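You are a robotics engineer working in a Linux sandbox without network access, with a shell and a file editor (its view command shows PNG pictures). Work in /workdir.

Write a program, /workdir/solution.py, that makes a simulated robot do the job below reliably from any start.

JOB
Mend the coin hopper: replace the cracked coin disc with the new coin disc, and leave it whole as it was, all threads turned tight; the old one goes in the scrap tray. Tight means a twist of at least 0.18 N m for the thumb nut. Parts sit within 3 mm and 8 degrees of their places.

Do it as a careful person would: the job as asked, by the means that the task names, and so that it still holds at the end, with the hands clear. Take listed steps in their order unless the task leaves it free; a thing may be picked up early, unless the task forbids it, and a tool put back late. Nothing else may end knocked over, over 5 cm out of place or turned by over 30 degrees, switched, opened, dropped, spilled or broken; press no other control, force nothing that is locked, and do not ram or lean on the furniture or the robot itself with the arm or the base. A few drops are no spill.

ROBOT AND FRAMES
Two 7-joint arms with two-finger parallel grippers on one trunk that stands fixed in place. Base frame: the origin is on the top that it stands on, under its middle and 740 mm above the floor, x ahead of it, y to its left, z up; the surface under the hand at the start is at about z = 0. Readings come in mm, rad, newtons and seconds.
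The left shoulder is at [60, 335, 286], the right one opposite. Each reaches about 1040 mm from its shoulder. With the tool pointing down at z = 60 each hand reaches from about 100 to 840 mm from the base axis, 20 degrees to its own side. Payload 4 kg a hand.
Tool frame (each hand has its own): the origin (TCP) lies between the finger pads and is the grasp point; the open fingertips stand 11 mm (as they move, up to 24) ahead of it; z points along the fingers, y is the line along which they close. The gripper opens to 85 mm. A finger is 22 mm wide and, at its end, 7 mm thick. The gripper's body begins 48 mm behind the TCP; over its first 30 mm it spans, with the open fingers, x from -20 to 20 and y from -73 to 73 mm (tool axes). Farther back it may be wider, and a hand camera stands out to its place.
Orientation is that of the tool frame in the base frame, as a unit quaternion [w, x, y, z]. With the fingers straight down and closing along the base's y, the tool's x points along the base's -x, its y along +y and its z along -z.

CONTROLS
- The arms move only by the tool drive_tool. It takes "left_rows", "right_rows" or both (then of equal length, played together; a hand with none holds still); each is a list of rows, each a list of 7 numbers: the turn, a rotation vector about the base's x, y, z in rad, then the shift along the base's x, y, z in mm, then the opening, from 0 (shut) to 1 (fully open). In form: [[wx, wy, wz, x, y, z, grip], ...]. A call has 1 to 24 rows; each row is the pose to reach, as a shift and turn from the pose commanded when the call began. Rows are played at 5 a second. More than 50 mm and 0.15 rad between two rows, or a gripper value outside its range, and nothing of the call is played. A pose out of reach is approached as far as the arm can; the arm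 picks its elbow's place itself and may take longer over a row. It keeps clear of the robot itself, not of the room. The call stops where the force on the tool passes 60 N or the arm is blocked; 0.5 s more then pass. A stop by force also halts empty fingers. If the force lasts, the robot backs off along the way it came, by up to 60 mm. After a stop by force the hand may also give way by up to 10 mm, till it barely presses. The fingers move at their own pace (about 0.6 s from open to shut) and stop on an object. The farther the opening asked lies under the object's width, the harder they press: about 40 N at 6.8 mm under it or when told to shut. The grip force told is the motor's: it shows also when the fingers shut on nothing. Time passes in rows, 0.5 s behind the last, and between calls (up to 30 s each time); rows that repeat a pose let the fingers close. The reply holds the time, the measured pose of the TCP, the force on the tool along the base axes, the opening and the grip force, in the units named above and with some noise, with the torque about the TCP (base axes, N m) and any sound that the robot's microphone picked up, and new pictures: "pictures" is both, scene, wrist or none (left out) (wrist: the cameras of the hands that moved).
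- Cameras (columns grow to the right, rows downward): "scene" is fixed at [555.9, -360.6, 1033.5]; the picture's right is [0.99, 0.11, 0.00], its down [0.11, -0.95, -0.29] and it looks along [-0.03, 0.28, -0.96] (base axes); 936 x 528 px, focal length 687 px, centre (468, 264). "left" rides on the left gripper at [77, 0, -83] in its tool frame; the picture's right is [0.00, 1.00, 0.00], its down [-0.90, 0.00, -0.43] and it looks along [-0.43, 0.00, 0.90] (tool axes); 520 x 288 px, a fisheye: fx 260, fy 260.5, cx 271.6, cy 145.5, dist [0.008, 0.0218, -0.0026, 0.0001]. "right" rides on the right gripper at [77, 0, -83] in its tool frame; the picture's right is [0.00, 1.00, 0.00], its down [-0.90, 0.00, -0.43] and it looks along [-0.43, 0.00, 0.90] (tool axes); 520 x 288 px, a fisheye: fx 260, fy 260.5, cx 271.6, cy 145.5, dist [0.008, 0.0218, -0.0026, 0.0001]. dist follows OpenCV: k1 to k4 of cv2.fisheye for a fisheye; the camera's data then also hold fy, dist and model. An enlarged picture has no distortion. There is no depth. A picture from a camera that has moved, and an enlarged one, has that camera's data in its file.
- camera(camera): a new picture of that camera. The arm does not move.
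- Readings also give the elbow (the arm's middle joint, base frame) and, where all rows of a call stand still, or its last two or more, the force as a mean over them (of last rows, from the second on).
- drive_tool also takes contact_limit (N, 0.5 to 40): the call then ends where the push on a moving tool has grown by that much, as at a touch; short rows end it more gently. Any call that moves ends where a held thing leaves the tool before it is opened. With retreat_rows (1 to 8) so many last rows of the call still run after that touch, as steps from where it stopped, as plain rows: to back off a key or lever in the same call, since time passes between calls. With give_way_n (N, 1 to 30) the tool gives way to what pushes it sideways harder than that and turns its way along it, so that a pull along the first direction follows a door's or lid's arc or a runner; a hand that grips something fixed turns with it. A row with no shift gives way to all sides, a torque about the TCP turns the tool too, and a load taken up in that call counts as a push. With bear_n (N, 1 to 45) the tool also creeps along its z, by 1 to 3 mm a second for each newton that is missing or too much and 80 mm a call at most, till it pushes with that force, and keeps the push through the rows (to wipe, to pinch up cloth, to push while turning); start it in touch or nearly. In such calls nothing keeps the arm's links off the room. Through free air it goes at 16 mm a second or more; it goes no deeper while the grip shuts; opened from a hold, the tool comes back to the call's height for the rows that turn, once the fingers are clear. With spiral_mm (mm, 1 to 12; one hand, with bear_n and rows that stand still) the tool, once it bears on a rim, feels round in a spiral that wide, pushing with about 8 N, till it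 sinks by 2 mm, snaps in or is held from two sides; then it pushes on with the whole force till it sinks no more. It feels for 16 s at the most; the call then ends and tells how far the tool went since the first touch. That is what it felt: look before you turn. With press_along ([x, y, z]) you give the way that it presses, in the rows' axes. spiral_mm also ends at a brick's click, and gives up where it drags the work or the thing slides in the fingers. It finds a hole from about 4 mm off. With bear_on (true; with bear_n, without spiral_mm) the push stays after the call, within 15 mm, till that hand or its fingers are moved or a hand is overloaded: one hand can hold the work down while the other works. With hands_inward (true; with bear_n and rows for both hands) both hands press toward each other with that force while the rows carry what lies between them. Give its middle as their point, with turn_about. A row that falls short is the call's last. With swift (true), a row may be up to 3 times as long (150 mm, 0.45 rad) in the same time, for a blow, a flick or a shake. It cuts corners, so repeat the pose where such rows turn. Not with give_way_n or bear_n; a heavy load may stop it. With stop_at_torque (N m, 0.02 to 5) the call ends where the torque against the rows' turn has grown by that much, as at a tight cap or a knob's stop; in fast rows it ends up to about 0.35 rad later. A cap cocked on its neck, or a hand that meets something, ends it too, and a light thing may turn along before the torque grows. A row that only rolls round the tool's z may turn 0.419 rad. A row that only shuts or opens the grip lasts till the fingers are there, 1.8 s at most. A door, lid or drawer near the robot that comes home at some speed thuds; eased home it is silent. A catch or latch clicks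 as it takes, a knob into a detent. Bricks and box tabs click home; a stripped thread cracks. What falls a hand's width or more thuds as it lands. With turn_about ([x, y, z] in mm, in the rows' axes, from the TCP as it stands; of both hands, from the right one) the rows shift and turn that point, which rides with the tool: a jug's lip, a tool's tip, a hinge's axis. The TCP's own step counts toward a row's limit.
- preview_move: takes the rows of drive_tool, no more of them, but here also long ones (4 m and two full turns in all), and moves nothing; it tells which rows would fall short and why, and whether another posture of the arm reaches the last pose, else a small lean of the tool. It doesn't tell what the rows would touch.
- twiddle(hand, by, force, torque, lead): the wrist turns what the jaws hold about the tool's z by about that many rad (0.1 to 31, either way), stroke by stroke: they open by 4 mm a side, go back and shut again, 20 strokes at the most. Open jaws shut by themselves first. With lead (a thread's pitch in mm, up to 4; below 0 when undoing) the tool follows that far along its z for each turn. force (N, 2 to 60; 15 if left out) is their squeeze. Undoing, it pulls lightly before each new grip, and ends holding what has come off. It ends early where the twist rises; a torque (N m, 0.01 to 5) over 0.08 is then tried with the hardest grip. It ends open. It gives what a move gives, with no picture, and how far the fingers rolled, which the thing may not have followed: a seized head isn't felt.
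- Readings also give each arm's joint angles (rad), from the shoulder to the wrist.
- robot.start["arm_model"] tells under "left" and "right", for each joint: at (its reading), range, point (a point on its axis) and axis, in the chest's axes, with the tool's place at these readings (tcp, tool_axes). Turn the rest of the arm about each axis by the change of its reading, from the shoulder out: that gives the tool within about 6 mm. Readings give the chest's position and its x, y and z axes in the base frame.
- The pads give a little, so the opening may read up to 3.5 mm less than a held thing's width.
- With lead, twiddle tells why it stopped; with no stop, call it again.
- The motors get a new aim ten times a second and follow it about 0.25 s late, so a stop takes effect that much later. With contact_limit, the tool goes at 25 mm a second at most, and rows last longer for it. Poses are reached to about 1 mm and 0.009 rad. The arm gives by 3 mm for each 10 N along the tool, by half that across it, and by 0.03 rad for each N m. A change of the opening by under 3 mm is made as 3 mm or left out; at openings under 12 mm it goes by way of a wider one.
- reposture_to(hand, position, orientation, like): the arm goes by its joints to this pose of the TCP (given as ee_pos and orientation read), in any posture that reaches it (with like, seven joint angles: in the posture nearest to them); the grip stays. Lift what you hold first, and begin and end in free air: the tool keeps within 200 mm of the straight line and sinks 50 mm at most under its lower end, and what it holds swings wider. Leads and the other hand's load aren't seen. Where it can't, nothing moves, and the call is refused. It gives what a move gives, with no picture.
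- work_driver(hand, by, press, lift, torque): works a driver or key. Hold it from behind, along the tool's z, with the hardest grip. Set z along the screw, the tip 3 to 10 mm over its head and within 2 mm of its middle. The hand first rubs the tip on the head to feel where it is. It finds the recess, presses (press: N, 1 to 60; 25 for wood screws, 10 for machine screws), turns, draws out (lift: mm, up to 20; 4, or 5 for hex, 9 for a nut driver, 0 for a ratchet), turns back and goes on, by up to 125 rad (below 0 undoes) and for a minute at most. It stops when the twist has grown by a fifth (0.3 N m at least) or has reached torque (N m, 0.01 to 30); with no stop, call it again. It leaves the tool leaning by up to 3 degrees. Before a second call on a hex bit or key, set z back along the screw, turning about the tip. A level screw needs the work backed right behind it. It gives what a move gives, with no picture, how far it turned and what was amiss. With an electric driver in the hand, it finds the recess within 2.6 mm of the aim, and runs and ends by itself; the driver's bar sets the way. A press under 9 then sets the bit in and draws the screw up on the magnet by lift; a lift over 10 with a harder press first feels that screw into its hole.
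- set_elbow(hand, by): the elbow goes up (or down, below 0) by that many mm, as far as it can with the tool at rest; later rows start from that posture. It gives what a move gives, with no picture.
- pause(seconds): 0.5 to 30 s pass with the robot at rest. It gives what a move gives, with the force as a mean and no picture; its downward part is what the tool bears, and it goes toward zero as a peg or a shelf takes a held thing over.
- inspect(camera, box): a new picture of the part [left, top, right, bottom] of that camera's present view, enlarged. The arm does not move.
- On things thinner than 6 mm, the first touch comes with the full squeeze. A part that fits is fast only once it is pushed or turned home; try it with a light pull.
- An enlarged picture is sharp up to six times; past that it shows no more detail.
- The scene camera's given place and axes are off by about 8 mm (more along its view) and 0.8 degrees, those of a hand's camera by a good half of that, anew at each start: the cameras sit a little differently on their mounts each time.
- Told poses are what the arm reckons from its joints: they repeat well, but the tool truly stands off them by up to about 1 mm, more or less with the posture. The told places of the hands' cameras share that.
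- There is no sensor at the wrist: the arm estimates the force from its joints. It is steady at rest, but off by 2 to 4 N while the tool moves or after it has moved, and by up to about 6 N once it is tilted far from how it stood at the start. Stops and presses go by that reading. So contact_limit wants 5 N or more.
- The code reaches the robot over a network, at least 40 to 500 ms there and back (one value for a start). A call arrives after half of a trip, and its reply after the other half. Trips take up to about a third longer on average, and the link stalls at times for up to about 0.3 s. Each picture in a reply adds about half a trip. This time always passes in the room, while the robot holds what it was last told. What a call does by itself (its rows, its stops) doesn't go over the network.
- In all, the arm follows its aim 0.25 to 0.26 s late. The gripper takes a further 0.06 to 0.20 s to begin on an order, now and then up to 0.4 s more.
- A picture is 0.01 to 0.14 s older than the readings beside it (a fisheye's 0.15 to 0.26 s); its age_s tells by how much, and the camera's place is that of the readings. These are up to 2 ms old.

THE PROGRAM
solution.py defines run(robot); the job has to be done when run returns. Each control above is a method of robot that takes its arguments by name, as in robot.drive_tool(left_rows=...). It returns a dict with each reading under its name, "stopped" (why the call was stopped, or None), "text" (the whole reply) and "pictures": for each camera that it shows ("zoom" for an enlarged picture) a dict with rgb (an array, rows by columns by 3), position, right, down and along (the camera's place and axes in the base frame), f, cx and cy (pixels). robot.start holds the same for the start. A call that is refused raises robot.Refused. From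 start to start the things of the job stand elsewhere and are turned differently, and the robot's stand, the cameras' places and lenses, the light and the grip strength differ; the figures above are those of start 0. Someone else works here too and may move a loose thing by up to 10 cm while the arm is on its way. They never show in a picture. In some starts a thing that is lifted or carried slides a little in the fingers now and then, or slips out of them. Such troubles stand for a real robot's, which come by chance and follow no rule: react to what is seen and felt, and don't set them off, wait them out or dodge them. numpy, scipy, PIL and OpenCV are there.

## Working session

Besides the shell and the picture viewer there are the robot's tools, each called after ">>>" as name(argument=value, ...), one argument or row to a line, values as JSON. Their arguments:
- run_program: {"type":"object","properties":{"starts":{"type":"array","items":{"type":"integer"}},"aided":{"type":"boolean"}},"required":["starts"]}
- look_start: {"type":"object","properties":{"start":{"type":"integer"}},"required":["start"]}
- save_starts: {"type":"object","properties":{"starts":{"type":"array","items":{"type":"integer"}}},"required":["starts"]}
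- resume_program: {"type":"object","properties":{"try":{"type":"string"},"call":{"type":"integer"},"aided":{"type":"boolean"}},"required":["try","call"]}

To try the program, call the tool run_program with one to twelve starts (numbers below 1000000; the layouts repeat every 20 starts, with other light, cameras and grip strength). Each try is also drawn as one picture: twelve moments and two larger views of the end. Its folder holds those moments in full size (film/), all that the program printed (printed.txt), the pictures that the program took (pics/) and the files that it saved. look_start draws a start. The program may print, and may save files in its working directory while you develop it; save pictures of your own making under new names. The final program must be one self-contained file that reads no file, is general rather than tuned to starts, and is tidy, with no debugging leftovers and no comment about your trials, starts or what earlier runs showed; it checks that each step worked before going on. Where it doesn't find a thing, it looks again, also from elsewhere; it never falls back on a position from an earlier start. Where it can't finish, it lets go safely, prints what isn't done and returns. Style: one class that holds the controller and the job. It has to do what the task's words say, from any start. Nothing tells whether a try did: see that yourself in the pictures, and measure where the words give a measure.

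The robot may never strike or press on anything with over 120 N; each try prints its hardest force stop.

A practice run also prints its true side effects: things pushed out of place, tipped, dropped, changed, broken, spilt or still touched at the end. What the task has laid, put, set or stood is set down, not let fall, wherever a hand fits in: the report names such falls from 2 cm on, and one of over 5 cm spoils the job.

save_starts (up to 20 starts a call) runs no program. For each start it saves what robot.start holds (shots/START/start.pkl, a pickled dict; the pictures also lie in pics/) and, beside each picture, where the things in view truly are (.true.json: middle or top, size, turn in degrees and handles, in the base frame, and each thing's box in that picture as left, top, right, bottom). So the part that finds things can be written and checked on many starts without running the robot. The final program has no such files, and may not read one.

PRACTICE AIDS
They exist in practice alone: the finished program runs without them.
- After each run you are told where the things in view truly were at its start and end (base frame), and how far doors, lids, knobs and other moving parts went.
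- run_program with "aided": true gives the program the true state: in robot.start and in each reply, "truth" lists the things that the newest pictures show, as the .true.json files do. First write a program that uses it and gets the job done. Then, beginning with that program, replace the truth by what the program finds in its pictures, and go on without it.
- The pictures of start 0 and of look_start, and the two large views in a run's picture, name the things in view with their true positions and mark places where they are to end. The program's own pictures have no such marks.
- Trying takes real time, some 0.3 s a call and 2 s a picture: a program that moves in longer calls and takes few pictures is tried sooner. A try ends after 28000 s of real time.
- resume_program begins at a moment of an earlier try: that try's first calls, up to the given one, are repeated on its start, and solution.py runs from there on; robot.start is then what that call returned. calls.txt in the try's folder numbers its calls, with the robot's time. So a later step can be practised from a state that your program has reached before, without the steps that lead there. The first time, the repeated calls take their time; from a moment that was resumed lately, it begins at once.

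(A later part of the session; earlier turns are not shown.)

```bash
cd /workdir && cat src/40_arm.py
```

```text
# ---------------------------------------------------------------- the arm's build
# A hand's coordinates are the bearing and distance of the TCP from the shoulder, its height, the
# roll of the tool (zero with the hand camera outward) and the tool's lean about its x and y.

def poses_at(arm, coordinates):
    bearing, radius, height, roll = coordinates[:, :4].T
    poses = np.tile(ORIGIN, (len(coordinates), 1, 1))
    poses[:, :3, :3] = (Rotation.from_rotvec(np.outer(bearing + roll, UP))
                        * Rotation.from_rotvec(np.c_[coordinates[:, 4:], 0 * roll])).as_matrix()
    poses[:, :3, 3] = np.c_[arm.shoulder[0] + radius * np.cos(bearing),
                            arm.shoulder[1] + radius * np.sin(bearing), height]
    return poses @ DOWN


def coordinates_of(arm, poses):
    out = poses[:, :3, 3] - arm.shoulder
    bearing = np.arctan2(out[:, 1], out[:, 0])
    axes = poses @ DOWN
    yaw = np.arctan2(axes[:, 1, 0] - axes[:, 0, 1], axes[:, 0, 0] + axes[:, 1, 1])
    lean = (Rotation.from_rotvec(np.outer(-yaw, UP))
            * Rotation.from_matrix(axes[:, :3, :3])).as_rotvec()
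    return np.c_[bearing, np.hypot(out[:, 0], out[:, 1]), poses[:, 2, 3], wrap(yaw - bearing),
                 lean[:, :2]]


def upright_poses(arm, points, rolls):
    """Poses with the fingers straight down: every point at every roll."""
    coordinates = coordinates_of(arm, np.array([frame(point) @ DOWN for point in points]))
    coordinates = np.repeat(coordinates, len(rolls), axis=0)
    coordinates[:, 3] = np.tile(rolls, len(points))
    return poses_at(arm, coordinates)


def elbow_circle(arm, poses):
    """The wrist, and the circle on which the elbow may lie: its middle, upward and side radius."""
    wrist = poses[:, :3, 3] - HAND * poses[:, :3, 2]
    span = np.clip(norm(wrist - arm.shoulder, axis=1, keepdims=True), 150, UPPER_ARM + FOREARM - 1)
    axis = unit(wrist - arm.shoulder)
    along = (UPPER_ARM ** 2 - FOREARM ** 2 + span ** 2) / (2 * span)
    upward = unit(UP - axis * axis[:, 2:]) * np.sqrt(UPPER_ARM ** 2 - along ** 2)
    return wrist, arm.shoulder + axis * along, upward, np.cross(axis, upward)


def elbow_swing(arm):
    """By what angle the elbow has swung from the top of its circle, and the circle's radius."""
    _, middle, upward, sideways = elbow_circle(arm, arm.pose[None])
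    out = arm.elbow - middle[0]
    return math.atan2(out @ sideways[0], out @ upward[0]), norm(upward)


def reach_left(arm, poses):
    """How far poses lie within the reach of the arm with its elbow up; joint angles count as mm."""
    wrist, middle, upward, _ = elbow_circle(arm, poses)
    span = norm(wrist - arm.shoulder, axis=1)
    forearm, tool = unit(wrist - middle - upward), poses[:, :3, 2]
    hinge = unit(np.cross(forearm, tool))
    bend = np.arccos(np.clip((forearm * tool).sum(1), -1, 1))
    twist = (hinge * unit(np.cross(middle + upward - arm.shoulder, forearm))).sum(1)
    roll = np.arccos(np.clip(-(hinge * poses[:, :3, 1]).sum(1), -1, 1))
    bearing = np.abs(np.arctan2(*(wrist - arm.shoulder)[:, 1::-1].T))
    return np.min([span - 252, 730 - span, 200 * (2.0 - bend), 200 * (bend - 0.2),
                   200 * (twist - 0.3), 100 * (2.95 - roll), 200 * (2.4 - bearing)], axis=0)


def hand_balls(opening):
    """Balls that fill the hand, as rows of a middle in the tool's axes and a radius."""
    half, tip = opening / 2, fingertip(opening)
    sides = [(0, half + 3, tip - 9, 9), (0, half + 7, tip - 27, 12), (0, half + 17, tip - 47, 18),
             (0, 50, -58, 25), (55, 24, -152, 28)]
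    middle = [(86, 0, -96, 23), (60, 0, -118, 18), (-38, 0, -110, 26), (0, 0, -85, 42)] \
        + [(0, 0, z, 47) for z in (-130, -190, -250, -310)]
    return np.vstack([np.repeat(sides, 2, axis=0) * np.tile([[1, 1, 1, 1], [1, -1, 1, 1]], (5, 1)),
                      middle])


def fingertip(opening):
    return np.interp(opening, [36, 60, FULL_OPENING], [FINGERTIP, 20, 11])


def body_balls(arm, poses, opening, swings, load=()):
    """Balls that fill the hand, what it carries and the arm, with the elbow swung sideways."""
    local = np.vstack([hand_balls(opening), *[np.r_[point, 0] for point in load]])
    middles = [local[:, :3] @ poses[:, :3, :3].transpose(0, 2, 1) + poses[:, None, :3, 3]]
    wrist, middle, upward, sideways = elbow_circle(arm, poses)
    for swing in swings:
        elbow = middle + upward * math.cos(swing) + sideways * math.sin(swing)
        middles += [(elbow + (end - elbow) * share)[:, None]
                    for end, shares in ((wrist, (0, 0.25, 0.5, 0.75)), (arm.shoulder, (0.2, 0.4)))
                    for share in shares]
    return np.concatenate(middles, axis=1), np.r_[local[:, 3], [48] * 6 * len(swings)]


def finger_blocks(tool, width):
    """The fingers, as they cover things from the hand camera."""
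    half, tip = width / 2, fingertip(width)
    return [block(side, low, high) for side in (tool, tool @ frame(yaw=TURN / 2))
            for low, high in (((-11.5, half, tip - 38), (11.5, half + 8, tip + 0.5)),
                              ((-14, half + 3, -60), (14, half + 30, tip - 9)))]


def trunk_solids():
    """The camera mast between the arms, and the columns that the arms stand on."""
    return [drum(ORIGIN, 50, 0, 55), block(ORIGIN, (-115, -28, 50), (73, 28, 112)),
            rod((-20, 0, 110), (-200, 0, 930), 20), rod((-170, -90, 930), (-170, 90, 930), 70)] \
        + [rod((x, y, 0), (x, y, z), 50) for x, y, z in SHOULDER.values()]


def between(start, end, shares):
    """Poses on the straight way from one pose to another."""
    shift, turn = (end - start)[:3, 3], turn_between(start, end)
    turned = [motion([0, 0, 0, *turn * share]) @ start for share in shares]
    for pose, share in zip(turned, shares):
        pose[:3, 3] = start[:3, 3] + shift * share
    return turned


def leg_poses(arm, start, end):
    """Poses at a row's spacing on the way between two sets of hand coordinates."""
    change = np.abs(end - start)
    length = math.hypot(change[0] * max(start[1], end[1]), *change[1:3])
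    turn = abs((end - start)[[0, 3]].sum()) + norm(change[4:])
    count = math.ceil(max(length / 42, turn / 0.13, change[3] / 0.2))
    return poses_at(arm, np.linspace(start, end, max(count, 1) + 1)[1:])
```

```bash
cd /workdir && sed -n 1,470p src/50_job.py
```

```text
class HopperRepair:
    """Holds the controller, what is known of the bench, and the steps of the job."""

    def __init__(self, robot):
        self.robot = robot
        self.things = make_things()
        self.trunk = trunk_solids()
        self.cameras = {name: Record(lens=make_view(picture), correction=ORIGIN)
                        for name, picture in robot.start["pictures"].items()}
        self.arms = {name: Record(name=name, shoulder=np.array(place, float), held=None, hold=None,
                                  opening=FULL_OPENING, calibrated=False)
                     for name, place in SHOULDER.items()}
        self.read(robot.start)
        for arm in self.arms.values():
            arm.mount, arm.aim = inv(arm.pose) @ self.cameras[arm.name].lens.told, arm.pose
        self.main = None
        self.scene_sighting = None

    # ------------------------------------------------------------ the job

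    def run(self):
        things = self.things
        nuts = (things.first_nut, things.second_nut)
        steps = [("find the hopper", self.survey), ("calibrate the hand camera", self.prepare),
                 ("find the new disc and the tray", self.find_spares)]
        steps += [(f"take off the {part.name}", self.take_off, part)
                  for part in (*nuts, things.bowl, things.cap, things.stirrer)]
        steps += [("lay the cracked disc in the scrap tray", self.scrap_old_disc)]
        steps += [(f"fit the {part.name}", self.put_on, part)
                  for part in (things.new, things.stirrer, things.cap, things.bowl, *nuts)]
        steps += [("clear the hands", self.withdraw)]
        for index, (title, step, *arguments) in enumerate(steps):
            try:
                self.attempt(title, step, arguments)
            except (RuntimeError, self.robot.Refused) as trouble:
                self.let_go()
                print(f"Stopped: {trouble}. Not done:", "; ".join(s[0] for s in steps[index:]))
                return
        print("The hopper is mended.")

    def attempt(self, title, step, arguments):
        for number in range(7):
            try:
                if number:
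                    self.recover()
                step(*arguments)
                print(f"Done: {title}.")
                return
            except InterruptedError as trouble:
                print(f"Trouble: {trouble}.")
        raise RuntimeError(f"too many tries to {title}")

    def survey(self):
        """Find the hopper and the leaflet, which also tells on which side the wall is."""
        hopper, leaflet = self.things.hopper, self.things.leaflet
        for roll in (None, 2.4, 0.8, -0.8, -2.4):
            for arm in self.arms.values() if roll else ():
                self.draw_in(arm, roll)
            views = {camera: self.picture(camera) for camera in ("scene", *self.arms)}
            for camera, view in views.items():
                if hopper.pose is None:
                    self.spot(hopper, camera, view, grid(600, 3) + (400, 0, 0))
            if hopper.pose is not None and self.spot_leaflet(views):
                if carry(inv(hopper.pose), leaflet.pose[:3, 3])[1] < 0:
                    hopper.pose = hopper.pose @ frame(yaw=TURN / 2)
                self.note_seats()
                return
        raise RuntimeError("the hopper or its leaflet can't be found")

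    def note_seats(self):
        things = self.things
        offsets = {things.first_nut.name: STUD, things.second_nut.name: -STUD}
        for part in self.parts():
            part.seat = things.hopper.pose @ frame((offsets.get(part.name, 0), 0, SEAT[part.kind]))
            if part is not things.new:
                part.pose, part.seated = part.seat, True

    def prepare(self):
        """Choose the arm for the hopper, and set the cameras right by what it measures there."""
        things = self.things
        if self.main is None:
            view = self.picture("scene")
            for thing in (things.new, things.tray):
                self.spot(thing, "scene", view, self.bench_places(thing))
            self.main = min(self.arms.values(), key=self.unfitness)
        before = things.hopper.pose
        self.park(self.other(self.main))
        self.calibrate(self.main, things.hopper)
        self.note_seats()
        if things.hopper.seen_by == "scene":
            slip, scene = things.hopper.pose @ inv(before), self.cameras["scene"]
            scene.correction = inv(scene.lens.told) @ slip @ scene.lens.told @ scene.correction
            for thing in (things.leaflet, things.new, things.tray):
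                if thing.seen_by == "scene":
                    thing.pose = slip @ thing.pose

    def unfitness(self, arm):
        """How badly an arm is placed for the whole job."""
        things = self.things
        cost = sum(self.stroke_plan(arm, nut)[1] for nut in (things.first_nut, things.second_nut))
        for thing, penalty in ((things.new, 8), (things.tray, 4)):
            if thing.pose is not None:
                poses = upright_poses(arm, [thing.pose[:3, 3] + 80 * UP], np.arange(-2.4, 2.5, 0.8))
                cost += min(penalty, self.costs(arm, poses).min())
        return cost

    def find_spares(self):
        for thing in (self.things.new, self.things.tray):
            if thing.pose is None:
                self.find(thing)

    def take_off(self, part):
        if part.seated:
            if part.kind == "nut":
                self.unscrew(part)
            else:
                self.take(part, [self.main])
            self.set_aside(self.main, self.main)

    def scrap_old_disc(self):
        old, tray = self.things.old, self.things.tray
        for _ in range(4):
            if self.lies_in_tray(old):
                return
            arms = [self.main] if old.seated else self.arms.values()
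            arm = self.take(old, arms, TILTS, self.tray_places())
            if arm is None and not old.seated:
                raise RuntimeError("the scrap tray is out of reach")
            if arm is None:
                self.set_aside(self.take(old, [self.main]), self.other(self.main))
                continue
            self.bring_over(arm, self.tray_places(), 45)
            before = tray.pose
            if not self.measure(tray, arm.name, 30):
                self.set_aside(arm, arm)
                self.find(tray)
                continue
            if gap(before, tray.pose) > 12:
                self.bring_over(arm, self.tray_places(), 45)
            self.set_down(arm, self.best_place(arm, self.tray_places()))
        if not self.lies_in_tray(old):
            raise InterruptedError("the cracked disc isn't in the tray")

    def tray_places(self):
        return [self.things.tray.pose @ frame(shift + TRAY_FLOOR * UP, yaw)
                for shift in grid(8, 8) for yaw in np.arange(18) * TURN / 18]

    def lies_in_tray(self, part):
        place = carry(inv(self.things.tray.pose), part.pose[:3, 3])
        return not part.seated and np.abs(place[:2]).max() < 25

    def put_on(self, part):
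        seats = [part.seat @ frame(yaw=k * TURN / 4) for k in range(4 if part.kind == "disc" else 1)]
        if not part.fitted:
            self.fetch(part, [] if part.kind == "nut" else seats)
            if part.kind == "nut":
                self.start_nut(part)
            else:
                self.slide_on(part, seats)
            part.seated = part.fitted = True
        if part.kind == "nut":
            self.tighten(part)
        self.check_seated(part)

    def fetch(self, part, seats):
        """Get a part upright into the main hand; from an awkward place it is first brought near."""
        for _ in range(3):
            if self.take(part, [self.main], (0,), seats):
                return
            fetcher = self.take(part, self.arms.values(), TILTS)
            if fetcher is None:
                break
            self.set_aside(fetcher, self.main)
        raise RuntimeError(f"the {part.name} is out of reach")

    def withdraw(self):
        self.travel(self.main, self.vantage(self.main, self.things.hopper.pose[:3, 3], 260))

    # ------------------------------------------------------------ fitting parts

    def slide_on(self, part, seats):
        """Lower a held part over the spindle or the studs till it sits."""
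        arm = self.main
        entry = self.entry_height(part)
        seat = self.bring_over(arm, seats, entry + 12)
        self.check_hold(arm, 0.2)
        self.enter(arm, seat, entry)
        if part.kind == "cap":
            self.snap_home(arm, seat)
        self.release(arm)

    def entry_height(self, part):
        """How far over its seat a part is free of what it sits on."""
        top = {"nut": STUD_TOP, "bowl": SEAT["cap"] + 19}.get(part.kind, PIN_TOP)
        return top - SEAT[part.kind]

    def enter(self, arm, seat, entry):
        """Lower the held part onto its seat; where it hangs up, feel round for the way in."""
        goal = seat @ inv(arm.hold)
        first_touch = STUD_TOP - SEAT["bowl"] if arm.held.kind == "bowl" else entry
        if first_touch < entry:
            self.settle(arm, raised(goal, entry + 4), 1)
        self.settle(arm, raised(goal, first_touch + 3), 0.35)
        slack = 3.5 if arm.held.kind == "cap" else 2
        self.lower(arm, raised(goal, -3), 7)
        for force in (10, 16):
            if (arm.pose - goal)[2, 3] > slack:
                self.play(arm, [arm.aim] * 2, bear_n=force, spiral_mm=4, press_along=[0, 0, -1])
        if (arm.pose - goal)[2, 3] > slack:
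            raise InterruptedError(f"the {arm.held.name} doesn't go down onto its seat")

    def snap_home(self, arm, seat):
        goal = seat @ inv(arm.hold)
        for force in (18, 30, 40, 40):
            reply = self.slide(arm, raised(goal, -3 - 0.35 * force), 2, contact_limit=force)
            if "snap" in reply["text"]:
                return self.ease(arm)
        raise InterruptedError("the cap doesn't snap home")

    def check_seated(self, part):
        arm = self.main
        if gap(arm.pose, part.seat) > 170:
            self.travel(arm, self.vantage(arm, part.seat[:3, 3], 110))
        part.pose = part.seat
        if not self.measure(part, arm.name, 3, LOOSE):
            part.lost, part.seated, part.fitted = True, False, False
            raise InterruptedError(f"the {part.name} isn't seen on its seat")
        miss = (part.pose - part.seat)[:3, 3]
        if norm(miss[:2]) > 2.2 or miss[2] > 2 or lean_of(part.pose) > 0.07:
            part.fitted = part.kind == "nut"
            raise InterruptedError(f"the {part.name} doesn't sit right")

    # ------------------------------------------------------------ the thumb nuts

    def stroke_plan(self, arm, nut):
        """How far the hand may roll either way on a nut, and the cost; rolling swings the elbow."""
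        plans = []
        for half in (1.6, 1.0, 0.6):
            poses = upright_poses(arm, [nut.seat[:3, 3] + 36 * UP], np.linspace(-half, half, 13))
            swing = 0.25 + 0.55 * half
            cost = self.costs(arm, poses, nut.opening, (-swing, swing), skip=self.assembly()).max()
            plans.append((half, cost + 3 / half))
        return min(plans, key=lambda plan: plan[1])

    def grip_on_stud(self, nut, roll):
        return upright_poses(self.main, [nut.pose[:3, 3] + (nut.tips + FINGERTIP) * UP], [roll])[0]

    def stroke(self, arm, nut, angle, opening, sink=None):
        """Set the jaws, then roll them about the nut's axis, along the thread's lead."""
        arm.opening = opening
        axis = frame(nut.seat[:3, 3])
        rise = PITCH * angle / TURN if sink is None else -sink
        off_axis = norm((arm.aim - axis)[:2, 3])
        count = math.ceil(abs(angle) / np.clip(1.2 / (off_axis + 0.1), 0.148, 0.4))
        return self.play(arm, [axis @ frame(rise * share * UP, angle * share) @ inv(axis) @ arm.aim
                               for share in (0, *np.arange(1, count + 1) / count, 1)])

    def swing_back(self, arm, nut, roll):
        """Let go of a nut on its stud and roll the open hand round it."""
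        arm.opening = nut.opening
        now = self.coordinates(arm)[3]
        rolls = np.linspace(now, roll, math.ceil(abs(roll - now) / 0.4) + 1)
        self.play(arm, [arm.aim] + [self.grip_on_stud(nut, each) for each in (*rolls, roll)])
        self.trim(arm)

    def holds_fast(self, arm):
        """Pull lightly at what the hand grips."""
        start, aim = arm.pose, arm.aim
        self.slide(arm, raised(aim, 6), 2.5, contact_limit=9)
        fast = (arm.pose - start)[2, 3] < 2.5
        if fast:
            self.slide(arm, aim)
        return fast

    def reach_for_nut(self, nut):
        """Bring the open fingers round a nut on its stud, with the hand midway in its roll."""
        arm = self.main
        self.travel(arm, raised(self.grip_on_stud(nut, 0), HOVER), nut.opening)
        if not self.measure(nut, arm.name, 4, LOOSE):
            raise InterruptedError(f"the {nut.name} isn't seen on its stud")
        nut.seat = frame((*nut.pose[:2, 3], SEAT["nut"]))
        nut.pose = raised(nut.seat, max(0, nut.pose[2, 3] - SEAT["nut"] - 0.6))
        self.descend(arm, self.grip_on_stud(nut, 0))

    def unscrew(self, nut):
        arm = self.main
        half = self.stroke_plan(arm, nut)[0]
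        self.reach_for_nut(nut)
        while True:
            self.swing_back(arm, nut, -half)
            self.stroke(arm, nut, 2 * half, 0)
            self.check_grip(arm, nut)
            nut.pose = raised(nut.pose, PITCH * 2 * half / TURN)
            turns = (nut.pose - nut.seat)[2, 3] / PITCH
            if turns > THREAD_TURNS - 0.3 and not self.holds_fast(arm):
                break
            if turns > THREAD_TURNS + 2:
                raise InterruptedError(f"the {nut.name} doesn't come off")
        arm.held, arm.hold, nut.seated = nut, inv(grip_on(nut, 0, 0, 1)), False
        self.slide(arm, raised(arm.aim, 14))

    def start_nut(self, nut):
        """Set a held nut on its stud and turn it till the thread has taken."""
        arm = self.main
        half = self.stroke_plan(arm, nut)[0]
        rest = nut.seat[:3, 3] + THREAD_TURNS * PITCH * UP
        tool = upright_poses(arm, [rest], [0])[0]
        self.bring_over(arm, [frame(rest, yaw_of(tool @ arm.hold))], 24)
        self.stroke(arm, nut, half, 0, 0)
        self.check_hold(arm, 0.05)
        self.enter(arm, frame(rest, yaw_of(arm.pose @ arm.hold)), STUD_TOP - rest[2])
        for _ in range(3):
            self.stroke(arm, nut, -2 * half, 0, 1 + PITCH * 2 * half / TURN)
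            if self.holds_fast(arm):
                nut.pose, arm.held = frame(rest - UP * PITCH * 2 * half / TURN), None
                return
            self.lower(arm, raised(arm.aim, -9), 7)
            self.stroke(arm, nut, 2 * half, 0, 0)
        raise InterruptedError(f"the thread of the {nut.name} doesn't take")

    def tighten(self, nut):
        """Run a nut down with a light grip, which slips at the seat, then turn it tight."""
        arm = self.main
        half = self.stroke_plan(arm, nut)[0]
        if gap(arm.pose, self.grip_on_stud(nut, 0)) > 6:
            self.reach_for_nut(nut)
        for _ in range(math.ceil((THREAD_TURNS + 3) * TURN / (2 * half))):
            self.swing_back(arm, nut, half)
            self.stroke(arm, nut, -2 * half, nut.width - 5)
            self.check_grip(arm, nut)
            left = (nut.pose - nut.seat)[2, 3] - PITCH * 2 * half / TURN
            nut.pose = raised(nut.seat, max(0, left))
            if left < 0.1 * PITCH and self.turn_tight(arm, nut):
                self.slide(arm, raised(arm.aim, HOVER), rest=1)
                return
        raise InterruptedError(f"the {nut.name} doesn't get tight")

    def turn_tight(self, arm, nut):
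        """Turn a nut on in small steps with the hardest grip, for as long as it resists."""
        self.swing_back(arm, nut, 0.6)
        last = 0
        for number in range(6):
            self.stroke(arm, nut, -0.2, 0)
            twist = self.twist_borne(arm, nut)
            if twist > 2.1 * TIGHT or min(twist, last) > 1.35 * TIGHT:
                return True
            if number and max(twist, last) < 0.7 * TIGHT:
                break
            last = twist
        return False

    def twist_borne(self, arm, nut):
        """The twist with which a nut resists the gripping hand: the torque that goes on opening."""
        self.read(self.robot.pause(seconds=0.8))
        gripping = arm.torque[2]
        self.set_jaws(arm, nut.opening)
        self.read(self.robot.pause(seconds=0.6))
        return gripping - arm.torque[2]

    # ------------------------------------------------------------ picking and placing

    def take(self, part, arms, tilts=(0,), places=()):
        """Pick a part up so that it can be put at one of the places; gives the arm, if any can."""
        for _ in range(6):
            arm, grip = self.choose_grip(part, arms, tilts, places)
            if arm is None:
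                return None
            expected = part.pose
            self.make_way(arm, expected @ grip)
            if not arm.calibrated:
                self.calibrate(arm, part)
            self.travel(arm, raised(part.pose @ grip, HOVER), part.opening)
            if not self.measure(part, arm.name, 3 if part.seated else 14):
                if part.seated:
                    raise InterruptedError(f"the {part.name} isn't seen on the hopper")
                self.find(part)
            elif gap(expected, part.pose) < 10 and norm(turn_between(expected, part.pose)) < 0.2:
                break
        else:
            raise InterruptedError(f"the {part.name} isn't where it was seen")
        self.descend(arm, part.pose @ grip)
        self.set_jaws(arm, 0)
        self.check_grip(arm, part)
        arm.held, arm.hold = part, inv(arm.pose) @ part.pose
        if part.seated:
            self.lift_off(arm, part)
        else:
            self.slide(arm, raised(arm.aim, 42 if self.lies_in_tray(part) else 25), 20)
        return arm

    def lift_off(self, arm, part):
        """Draw a part straight up from the hopper, noting exactly where it sat."""
        things = self.things
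        if part is things.cap and gap(part.pose, part.seat) < 1.5:
            for mate in (things.new, things.old, things.stirrer, things.cap):
                mate.seat = frame((*part.pose[:2, 3], SEAT[mate.kind]), yaw_of(mate.seat))
        start = arm.aim
        self.slide(arm, raised(start, 18), 4)
        part.seated = False
        self.slide(arm, raised(start, self.entry_height(part) + 14), 14)
        self.check_hold(arm, 0.6)

    def choose_grip(self, part, arms, tilts, places):
        best = (np.inf, None, None)
        skip = self.assembly() if part.seated else [part]
        for arm in arms:
            for tilt in tilts:
                grips = np.array([grip_on(part, spin, tilt, side) for spin in part.spins
                                  for side in ((1, -1) if part.aside else (1,))])
                lift = self.entry_height(part) + 14 if part.seated else 0
                costs = self.dip_costs(arm, part.pose @ grips, part.opening, skip, max(HOVER, lift))
                costs += 30 * abs(tilt) + 12 * (arm is not self.main)
                if costs.min() >= best[0]:
                    continue
                if len(places) > 4:
                    costs += self.place_costs(arm, part, inv(grips[0]), places).min()
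                elif places:
                    costs += [self.place_costs(arm, part, inv(grip), places).min() for grip in grips]
                if costs.min() < best[0]:
                    best = (costs.min(), arm, grips[costs.argmin()])
        return best[1:]

    def place_costs(self, arm, part, hold, places):
        on_hopper = places[0][2, 3] > 30
        skip = [part, *self.assembly()] if on_hopper else [part]
        lift = self.entry_height(part) + 12 if on_hopper else 0
        return self.dip_costs(arm, np.array(places) @ inv(hold), part.opening, skip, max(HOVER, lift))

    def dip_costs(self, arm, poses, opening, skip, lift):
        """The cost of coming straight down to each of some poses."""
        return np.maximum(self.costs(arm, poses, opening, skip=skip),
                          self.costs(arm, raised(poses, lift), opening, skip=skip))

    def best_place(self, arm, places, extra=0):
        costs = self.place_costs(arm, arm.held, arm.hold, places) + extra
        rolls = coordinates_of(arm, np.array(places) @ inv(arm.hold))[:, 3]
        costs += 0.5 * np.abs(rolls - self.coordinates(arm)[3])
        if not np.isfinite(costs.min()):
            raise InterruptedError(f"the {arm.held.name} can't be put down as it is held")
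        return places[costs.argmin()]

    def bring_over(self, arm, places, height):
        place = self.best_place(arm, places)
        self.make_way(arm, place @ inv(arm.hold))
        self.travel(arm, raised(place @ inv(arm.hold), height))
        return place

    def set_aside(self, arm, taker):
        """Set the held part down on a free place of the bench, in easy reach of the next taker."""
        part, hopper = arm.held, self.things.hopper
        points = self.on_bench(grid(500, 30), part.shape.radius + 50)
        solids = self.solids([part]) + [placed(block(ORIGIN, (-63, -63, 0), (63, 63, 35)),
                                               self.things.tray.pose)]
        points = points[distance(solids, points + 10 * UP) > min(part.shape.radius, 52) + 40]
        away = norm(points - hopper.pose[:3, 3], axis=1) / 60
        for worker in (arm,) if taker is arm else (arm, taker):
            radius = norm((points - worker.shoulder)[:, :2], axis=1)
            poses = upright_poses(worker, points + (part.tips + FINGERTIP) * UP, (-1.2, 0, 1.2))
            costs = self.costs(worker, poses, part.opening, skip=[part]).reshape(-1, 3).min(1)
            away += (np.maximum(0, np.abs(radius - 490) - 120) / 40) ** 2 + np.minimum(costs, 100)
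        order = np.argsort(away)[:60]
        heading = yaw_of(arm.pose @ arm.hold) - self.coordinates(arm)[[0, 3]].sum()
        places = [frame(point, heading + math.atan2(*(point - arm.shoulder)[1::-1]) + roll)
                  for point in points[order] for roll in np.arange(-2.4, 2.5, 0.6)]
        room = distance(solids, np.array([carry(place, outline(part)) for place in places])).min(1)
        extra = np.repeat(away[order], 9) + (np.maximum(0, 60 - room) / 12) ** 2
        place = self.best_place(arm, places, np.where(room > 25, extra, np.inf))
        self.bring_over(arm, [place], 25)
```

```bash
cd /workdir && sed -n 470,930p src/50_job.py
```

```text
        self.bring_over(arm, [place], 25)
        self.set_down(arm, place)

    def set_down(self, arm, place):
        part = arm.held
        self.check_hold(arm, 0.6)
        goal = place @ inv(arm.hold)
        self.slide(arm, raised(goal, 9), 12, contact_limit=9)
        if not any(self.lower(arm, raised(goal, -depth), limit) and (arm.pose - goal)[2, 3] < 3
                   for depth, limit in ((4, 6), (9, 9))):
            raise InterruptedError(f"the {part.name} doesn't come to rest where it should")
        self.release(arm)
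        part.pose = frame((*part.pose[:2, 3], place[2, 3]), yaw_of(part.pose))
        if not self.measure(part, arm.name, 8):
            self.find(part)

    def release(self, arm):
        part, arm.held = arm.held, None
        part.pose = arm.pose @ arm.hold
        self.set_jaws(arm, part.opening)
        self.slide(arm, raised(arm.aim, HOVER), 22, rest=2)
        self.trim(arm)

    def descend(self, arm, goal):
        """Bring the open fingers down round a part, feeling for anything in the way."""
        self.slide(arm, raised(goal, 28), rest=1)
        self.trim(arm)
        if self.lower(arm, goal, 8) and self.lower(arm, goal, 12):
            raise InterruptedError("the fingers met something on their way down")
        self.settle(arm, goal, 1)

    def check_grip(self, arm, part):
        if not part.width - 3 < arm.width < part.width + 3:
            raise InterruptedError(f"the fingers aren't on the {part.name} as they should be")

    def check_hold(self, arm, most_lean):
        """Measure how the held part lies in the fingers."""
        part = arm.held
        view = self.zoom(arm.name, arm.pose @ arm.hold, part, 6)
        tool = view.told @ inv(arm.mount)
        freedom = (2, 2, 3, 0.03, 0.03, 0.1 if part.shape.period else 1e-5)
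        found = fit(view, part.shape, tool @ arm.hold, freedom, 2)
        if found.share < 0.6:
            pivots = [tool @ frame((0, 0, 18)) @ motion([0, 0, 0, 0, angle, 0]) @ frame((0, 0, -18))
                      @ arm.hold for angle in np.arange(-0.6, 0.61, 0.1)]
            poses = [turned for pose in pivots for turned in turned_copies(part.shape, pose, 0.2)]
            offsets = grid(12, 1.5)[:, [0, 2, 1]] @ tool[:3, :3].T
            found = max([found] + [fit(view, part.shape, pose, freedom, 2)
                                   for pose in search(view, part.shape, poses, offsets, 1.5)],
                        key=lambda result: result.share)
        if found.share < 0.45:
            raise InterruptedError(f"the {part.name} isn't seen in the fingers")
        slid = gap(arm.hold, inv(tool) @ found.pose)
        arm.hold = inv(tool) @ found.pose
        if lean_of(found.pose) > most_lean or (most_lean < 0.1 and slid > 3):
            raise InterruptedError(f"the {part.name} has slid in the fingers")

    # ------------------------------------------------------------ troubles

    def recover(self):
        """Free the hands, and find whatever has gone astray."""
        for arm in self.arms.values():
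            if arm.held is None and arm.opening < 30:
                self.set_jaws(arm, 35)
            if arm.pose[2, 3] < 160:
                self.slide(arm, raised(arm.pose, min(60, 165 - arm.pose[2, 3])), 15)
            if arm.held is not None:
                self.set_aside(arm, self.main)
        for part in self.parts():
            if part.lost and not self.find_on_hopper(part):
                self.find(part)

    def find_on_hopper(self, part):
        """Look whether a part that was lost over its seat has fallen back onto it."""
        arm = self.main
        if norm((part.pose - part.seat)[:2, 3]) > 20:
            return False
        if gap(arm.pose, part.seat) > 170:
            self.travel(arm, self.vantage(arm, part.seat[:3, 3], 110))
        for height in range(0, self.entry_height(part) + 1, 12):
            pose = frame(part.seat[:3, 3] + height * UP, yaw_of(part.pose))
            found = self.sight(part, arm.name, pose, 8, LOOSE)[1]
            if found:
                part.pose, part.seated, part.lost = found.pose, True, False
                return True
        return False

    def let_go(self):
        """End safely: nothing held, and the hands lifted clear."""
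        for action in (self.recover, self.withdraw) if self.main else ():
            try:
                action()
            except (InterruptedError, RuntimeError, self.robot.Refused) as trouble:
                print(f"Trouble: {trouble}.")

    # ------------------------------------------------------------ looking

    def picture(self, camera):
        reply = self.robot.camera(camera=camera)
        return self.view_of(camera, reply["pictures"][camera])

    def view_of(self, camera, picture):
        view = make_view(picture, self.cameras[camera].correction)
        if camera in self.arms:
            arm = self.arms[camera]
            view.hidden = finger_blocks(view.told @ inv(arm.mount), arm.width)
        return view

    def zoom(self, camera, pose, thing, margin):
        """An enlarged picture of a thing at a pose, or None if that lies out of the camera's view."""
        lens = self.cameras[camera].lens
        told = self.arms[camera].pose @ self.arms[camera].mount if camera in self.arms else lens.told
        points = carry(pose, thing.shape.edges[::3, :3])
        points = (points[:, None] + margin * np.vstack([np.eye(3), -np.eye(3)])).reshape(-1, 3)
        pixels = project(lens, points, told @ self.cameras[camera].correction)
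        if inside(lens, pixels).mean() < 0.4:
            return None
        size = np.array(lens.rgb.shape[1::-1])
        box = np.r_[np.maximum(pixels.min(0) - 3, 0), np.minimum(pixels.max(0) + 4, size - 1)]
        reply = self.robot.inspect(camera=camera, box=[int(value) for value in box])
        return self.view_of(camera, reply["pictures"]["zoom"])

    def sight(self, thing, camera, pose, reach, freedom=LYING):
        """A close look for a thing within some reach of a pose: the view and the fit, if good."""
        view, shape = self.zoom(camera, pose, thing, reach + 3), thing.shape
        if view is None:
            return None, None
        for arm in self.arms.values():
            if arm.held is not None:
                view.hidden += [placed(solid, arm.pose @ arm.hold) for solid in arm.held.bulk]
        freedom = (*freedom[:5], freedom[5] if shape.period else 1e-5)
        step = max(min(shape.step, 2), 1.5 / pixels_per_mm(view, pose[:3, 3]))
        depths = 8 * np.arange(-round(freedom[2] / 5), round(freedom[2] / 5) + 1)
        poses = [shifted(turned, depth * unit((pose - view.pose)[:3, 3])) for depth in depths
                 for turned in turned_copies(shape, pose, reach / min(shape.radius, 100))]
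        found = max((fit(view, shape, start, freedom, 1.3 * step)
                     for start in search(view, shape, poses, grid(reach, step), step)),
                    key=lambda result: result.share)
        return view, found if found.share > 0.55 and found.shown > 0.25 else None

    def measure(self, thing, camera, reach, freedom=LYING):
        found = self.sight(thing, camera, thing.pose, reach, freedom)[1]
        if found:
            thing.pose = found.pose
        return found is not None

    def spot(self, thing, camera, view, places):
        """Look for a thing among places in a wide picture, and make sure of it in a close one."""
        shape, step = thing.shape, max(3, thing.shape.step)
        poses = turned_copies(shape, frame(yaw=0 if thing.pose is None else yaw_of(thing.pose)))
        for pose in search(view, shape, poses, coloured_places(view, shape, places), step, 3, 40):
            close, found = self.sight(thing, camera, pose, 9, ROUGH)
            if found:
                thing.pose, thing.seen_by, thing.lost = grounded(close, shape, found.pose), camera, False
                return True
        return False

    def spot_leaflet(self, views):
        """Look for the leaflet on either side of the hopper, and trust the best view of it."""
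        leaflet, shape = self.things.leaflet, self.things.leaflet.shape
        sides = [turned_copies(shape, self.things.hopper.pose @ frame(yaw=yaw) @ frame((0, 170, 0)), 0.4)
                 for yaw in (0, TURN / 2)]
        fits = [(fit(view, shape, pose, ROUGH, 7), camera) for camera, view in views.items()
                for poses in sides for pose in search(view, shape, poses, grid(200, 5), 5)]
        best, camera = max(fits, key=lambda entry: entry[0].share ** 2 * entry[0].shown)
        if best.share > 0.55 and best.shown > 0.3:
            leaflet.pose, leaflet.seen_by = grounded(views[camera], shape, best.pose), camera
        return leaflet.pose is not None

    def bench_places(self, thing):
        """Where on the bench a thing could lie, beside all that is known to be there."""
        places = self.on_bench(grid(750, 3), 0)
        others = [thing, *self.assembly()[1:]]
        return places[distance(self.solids(others), places + 8 * UP) > 6]

    def on_bench(self, offsets, margin):
        within = ((offsets[:, :2] > BENCH[0] + margin) & (offsets[:, :2] < BENCH[1] - margin)).all(1)
        return carry(self.things.hopper.pose, offsets[within])

    def find(self, thing):
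        """Search the bench for a thing: from where the hand is, from the scene, then from above."""
        arm, hopper = self.main, self.things.hopper
        places = self.bench_places(thing)
        posts = self.on_bench(grid(500, 220), 120)
        last = (hopper.pose if thing.pose is None else thing.pose)[:3, 3] * (1, 1, 0)
        posts = [None, last, *posts[np.argsort(norm(posts - last, axis=1))]]
        for number, post in enumerate(posts):
            if post is not None:
                pose = self.vantage(arm, post, 240)
                if pose is None:
                    continue
                self.make_way(arm, pose)
                self.travel(arm, pose, FULL_OPENING)
            for camera in (arm.name, "scene") if number < 4 else (arm.name,):
                if self.spot(thing, camera, self.picture(camera), places):
                    return
        raise RuntimeError(f"the {thing.name} can't be found")

    def vantage(self, arm, point, height, rolls=np.arange(-2.4, 2.5, 0.8), aside=0):
        """A pose from which the hand camera has a good view of a point, if there is one."""
        points = [point + offset + UP * height * share
                  for offset in grid(200, 40) for share in (1, 0.8, 1.25)]
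        poses = upright_poses(arm, points, rolls)
        seen = np.array([carry(inv(pose), point) for pose in poses])
        ahead, across = ((seen[:, :2] - (77, 0)) / (seen[:, 2:] + 83)).T
        costs = ((ahead + 0.3) / 0.22) ** 2 + ((across - aside) / 0.2) ** 2 \
            + 8 * np.abs(seen[:, 2] / height - 1) + self.costs(arm, poses, FULL_OPENING)
        costs[(ahead > -0.08) | (ahead < -0.95) | (np.abs(across) > 0.85)] = np.inf
        return poses[costs.argmin()] if np.isfinite(costs.min()) else None

    def calibrate(self, arm, thing):
        """Find how the hand camera truly sits, from views of one thing with the hand rolled round."""
        camera, sightings = self.cameras[arm.name], []
        way = -1 if self.coordinates(arm)[3] < 0 else 1
        views = ((2.2, 1.0, 0.15), (0.75, 0.65, -0.15), (-0.75, 1.0, -0.15), (-2.2, 0.65, 0.15))
        for roll, share, aside in views:
            pose = self.vantage(arm, thing.pose[:3, 3] + UP * thing.shape.height * 0.7, 170 * share,
                                way * roll + np.array([0, -0.35, 0.35]), aside)
            if pose is None:
                continue
            self.make_way(arm, pose)
            self.travel(arm, pose, FULL_OPENING)
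            view, found = self.sight(thing, arm.name, thing.pose, 16 if sightings else 50, LOOSE)
            if found:
                sightings.append((view.told, inv(view.pose) @ found.pose))
                camera.correction, thing.pose, misfit = solve_hand_eye(sightings, thing.pose, thing.shape)
        if len(sightings) < 2 or misfit > 6:
            raise InterruptedError(f"the views of the {thing.name} are too few or don't agree")
        arm.calibrated = True

    # ------------------------------------------------------------ keeping clear

    def parts(self):
        return [thing for thing in vars(self.things).values() if thing.width]

    def assembly(self):
        return [self.things.hopper] + [part for part in self.parts() if part.seated]

    def other(self, arm):
        return self.arms["left" if arm.name == "right" else "right"]

    def solids(self, skip=()):
        """All that stands on the bench, but for what is skipped or held."""
        skip = [thing.name for thing in (*skip, *(arm.held for arm in self.arms.values())) if thing]
        solids = self.trunk + [placed(solid, thing.pose) for thing in vars(self.things).values()
                               if thing.pose is not None and not thing.lost and thing.name not in skip
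                               for solid in thing.bulk]
        if self.things.leaflet.pose is not None:
            wall = BENCH[1, 1]
            solids.append(block(self.things.hopper.pose, (-1500, wall, 0), (1500, wall + 500, 1000)))
        return solids

    def arm_solids(self, arm):
        wrist = carry(arm.pose, (0, 0, -HAND))
        return [rod(arm.shoulder, arm.elbow, 52), rod(arm.elbow, wrist, 52)] \
            + [block(arm.pose, ball[:3], ball[:3], ball[3]) for ball in hand_balls(arm.width)]

    def clearance(self, arm, poses, solids, opening, swings=(-0.5, 0.5), load=()):
        """The room round each ball of arm, hand and load; fingers and load need less of it."""
        middles, radii = body_balls(arm, poses, opening, swings, load)
        room = distance(solids, middles) - radii
        return np.where(radii > 20, np.minimum(room, middles[..., 2] - radii + 10), 1.6 * room)

    def costs(self, arm, poses, opening=36, swings=(-0.5, 0.5), skip=()):
        """How awkward poses are: cramped, near the end of the reach or far rolled."""
        reach = reach_left(arm, poses)
        costs = np.full(len(poses), np.inf)
        if (reach > 0).any():
            poses = poses[reach > 0]
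            room = self.clearance(arm, poses, self.solids(skip), opening, swings).min(1)
            rolls = coordinates_of(arm, poses)[:, 3]
            costs[reach > 0] = np.where(room > 2, (np.maximum(0, 45 - room) / 9) ** 2, np.inf) \
                + (np.maximum(0, 45 - reach[reach > 0]) / 18) ** 2 + (rolls / 2) ** 2
        return costs

    def make_way(self, arm, pose):
        """Have the other arm keep away from a pose that this one is to take."""
        other = self.other(arm)
        room = self.clearance(arm, np.array([pose, raised(pose, 100)]), self.arm_solids(other), 60)
        if other.pose[2, 3] < 350 or room.min() < 50:
            self.park(other, pose)

    def park(self, arm, *busy):
        """Lift an arm out of the way of the other's work on the hopper and at other poses."""
        other, things = self.other(arm), self.things
        places = [thing.pose[:3, 3] * (1, 1, 0) + 150 * UP
                  for thing in (things.first_nut, things.second_nut, things.new, things.tray)
                  if thing.pose is not None]
        work = np.array([*upright_poses(other, places, [0]), *busy])
        work = body_balls(other, work, 60, (-0.9, 0.9))[0].reshape(-1, 3)
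        roll = np.clip(self.coordinates(arm)[3], -2.6, 2.6)
        poses = poses_at(arm, np.array([(bearing, radius, 400, roll, 0, 0)
                                        for bearing in np.arange(-1.5, 1.55, 0.1)
                                        for radius in (240, 290, 360)]))
        middles = body_balls(arm, poses, arm.opening, (0,))[0]
        apart = norm(middles[:, :, None] - work, axis=-1).min((1, 2))
        costs = self.costs(arm, poses, arm.opening, (-0.15, 0.15)) \
            + (np.maximum(0, 300 - apart) / 40) ** 2 \
            + norm(poses[:, :3, 3] - arm.pose[:3, 3], axis=1) / 200
        self.raise_elbow(arm, 25)
        for pose in poses[costs.argsort()][:np.isfinite(costs).sum()]:
            if self.route(arm, pose, arm.width)[0]:
                self.travel(arm, pose)
                return self.raise_elbow(arm, 25)
        raise InterruptedError(f"the {arm.name} arm can't make way")

    def draw_in(self, arm, roll):
        """Lift a hand and draw it in towards its shoulder, which is safe on an unknown bench."""
        now = self.coordinates(arm)
        high = np.array([now[0], min(now[1], 540), 410, *now[3:]])
        self.follow(arm, leg_poses(arm, now, high))
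        self.follow(arm, leg_poses(arm, high, np.array([now[0], 300, 410, roll, 0, 0])), rest=2)

    # ------------------------------------------------------------ moving

    def coordinates(self, arm):
        """The hand's present coordinates; the last joint tells how far round it has rolled."""
        now = coordinates_of(arm, arm.pose[None])[0]
        joint = arm.joints[6] * (1 if arm.name == "right" else -1)
        now[3] = joint + wrap(now[3] - joint)
        return now

    def travel(self, arm, goal, opening=None):
        """Go to a pose through free air; the jaws open only on the last leg of the way."""
        opening = arm.opening if opening is None else opening
        legs, most_roll = self.route(arm, goal, max(arm.width, opening))
        if legs is None:
            raise InterruptedError("there is no clear way for the arm")
        arm.opening = min(opening, arm.opening)
        for leg in legs[:-1]:
            self.follow(arm, leg, most_roll)
        arm.opening = opening
        self.follow(arm, legs[-1], most_roll, rest=2)

    def route(self, arm, goal, opening):
        """The legs of the lowest way that has room enough, and how far the hand may roll at once."""
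        solids = self.solids() + self.arm_solids(self.other(arm))
        load = carry(arm.hold, outline(arm.held)) if arm.held else ()

        def room(poses, swing):
            return np.c_[self.clearance(arm, poses, solids, opening, (-swing, swing), load),
                         20 * reach_left(arm, poses) + 30].min(0)

        ends = np.array([arm.pose, goal])
        needed, wanted = np.minimum(2, room(ends, 0.1) - 5), np.minimum(25, room(ends, 0.5) - 2)
        best, least_lack = (None, None), np.inf
        for corners in self.ways(self.coordinates(arm), coordinates_of(arm, goal[None])[0]):
            legs = [leg_poses(arm, *pair) for pair in zip(corners, corners[1:])
                    if np.abs(np.subtract(*pair) * (400, 1, 1, 100, 100, 100)).max() > 0.3]
            poses = np.vstack([[arm.pose], *legs, [goal]])
            poses = np.vstack([poses, (poses[1:] + poses[:-1]) / 2])
            lack = (wanted - room(poses, 0.5)).max()
            if lack < least_lack - 3 and (room(poses, 0.1) > needed).all():
                best = legs or [[goal]], 1.4 if (room(poses, 1.1) > wanted).all() else 0.55
                least_lack = lack
            if least_lack < 0:
                break
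        return best

    @staticmethod
    def ways(start, end):
        """Ways between two sets of hand coordinates, as their corners: straight, then ever higher."""
        def lifted(place, height):
            farthest = math.sqrt(max(722 ** 2 - (height + HAND - 286) ** 2, 0))
            radius = min(place[1], farthest + HAND * math.sin(norm(place[4:])))
            return place if height <= place[2] else np.r_[place[0], radius, height, place[3:]]

        yield [start, end]
        low = max(start[2], end[2])
        for height in [low] + [height for height in (110, 140, 165, 200, 250, 320, 380) if height > low]:
            first, last = lifted(start, height), lifted(end, height)
            yield [start, first, last, end]
            for detour in (-70, 70, -150, 150):
                aside = np.array([0, detour, 0, 0, 0, 0])
                yield [start, first, lifted((first + last) / 2 + aside, height + 1), last, end]
            for across, outward, _ in grid(25, 25) if height in (165, 250) else ():
                clear = start + (across / start[1], outward, 0, -across / start[1], 0, 0)
                yield [start, clear, lifted(clear, height), last, end]

    def follow(self, arm, poses, most_roll=0.55, rest=0):
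        """Pass through poses, raising the elbow again wherever rolling the hand has swung it."""
        batch = []
        for number, pose in enumerate(poses, 1):
            batch.append(pose)
            rolled = wrap(coordinates_of(arm, pose[None])[0, 3] - self.coordinates(arm)[3])
            if number == len(poses) or len(batch) == 20 or abs(rolled) > most_roll:
                self.play(arm, batch + [pose] * rest * (number == len(poses)))
                self.raise_elbow(arm)
                self.trim(arm)
                batch = []

    def raise_elbow(self, arm, slack=60):
        """Bring the elbow back to the top of its circle, where it has swung aside."""
        for _ in range(3):
            angle, radius = elbow_swing(arm)
            if abs(angle) * radius > slack:
                self.read(self.robot.set_elbow(hand=arm.name, by=300))

    def slide(self, arm, goal, step=42, rest=0, **options):
        """Go straight to a pose."""
        count = math.ceil(max(gap(arm.aim, goal) / step, norm(turn_between(arm.aim, goal)) / 0.13))
        count = min(max(count, 1), 24 - rest)
        poses = between(arm.aim, goal, np.arange(1, count + 1) / count)
        return self.play(arm, poses + [goal] * rest, **options)

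    def lower(self, arm, goal, limit):
        """Go down to a pose by feel; tells whether something has held the hand up."""
        stopped = self.slide(arm, goal, 4, contact_limit=limit)["stopped"]
        if not stopped and (arm.pose - goal)[2, 3] < 1.8:
            return False
        self.ease(arm)
        return True

    def ease(self, arm):
        """Take the push off a hand that is held up."""
        if (arm.pose - arm.aim)[2, 3] > 1:
            self.play(arm, [raised(arm.aim, (arm.pose - arm.aim)[2, 3] - 0.3)])

    def settle(self, arm, goal, tolerance):
        """Go to a pose close by, and correct what the arm falls short."""
        for _ in range(4):
            if gap(arm.pose, goal) > tolerance or norm(turn_between(arm.pose, goal)) > 0.015:
                self.slide(arm, goal, 12, rest=1)
                self.trim(arm)

    def trim(self, arm):
        """In free air, count a part of what the hand is off its aim as lasting."""
        arm.aim = between(arm.aim, arm.pose, [0.4])[0]

    def set_jaws(self, arm, opening):
        arm.opening = opening
        self.play(arm, [arm.aim])

    def play(self, arm, poses, **options):
        """Pass through poses, and notice a lost part or a stop that wasn't asked for."""
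        rows = [[*turn_between(arm.aim, pose), *(pose - arm.aim)[:3, 3], arm.opening / FULL_OPENING]
                for pose in poses]
        reply = self.read(self.robot.drive_tool(**{f"{arm.name}_rows": np.array(rows).tolist()},
                                                **options))
        arm.aim = arm.pose if reply["stopped"] or "bear_n" in options else poses[-1]
        part = arm.held
        if part is not None and arm.width < max(2, part.width - 8):
            arm.held, part.pose, part.seated, part.lost = None, arm.pose @ arm.hold, False, True
            raise InterruptedError(f"the {part.name} slipped out of the fingers")
        if reply["stopped"] and not options:
            raise InterruptedError(reply["stopped"])
        return reply

    def read(self, reply):
        for name, arm in self.arms.items():
            w, x, y, z = reply[f"{name}_orientation"]
            arm.pose = motion([*reply[f"{name}_ee_pos"], *Rotation.from_quat([x, y, z, w]).as_rotvec()])
            arm.width, arm.torque = reply[f"{name}_grip_width"], reply[f"{name}_torque"]
            arm.joints, arm.elbow = reply[f"{name}_joint angles"], np.array(reply[f"{name}_elbow"])
        return reply


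def run(robot):
    HopperRepair(robot).run()
```

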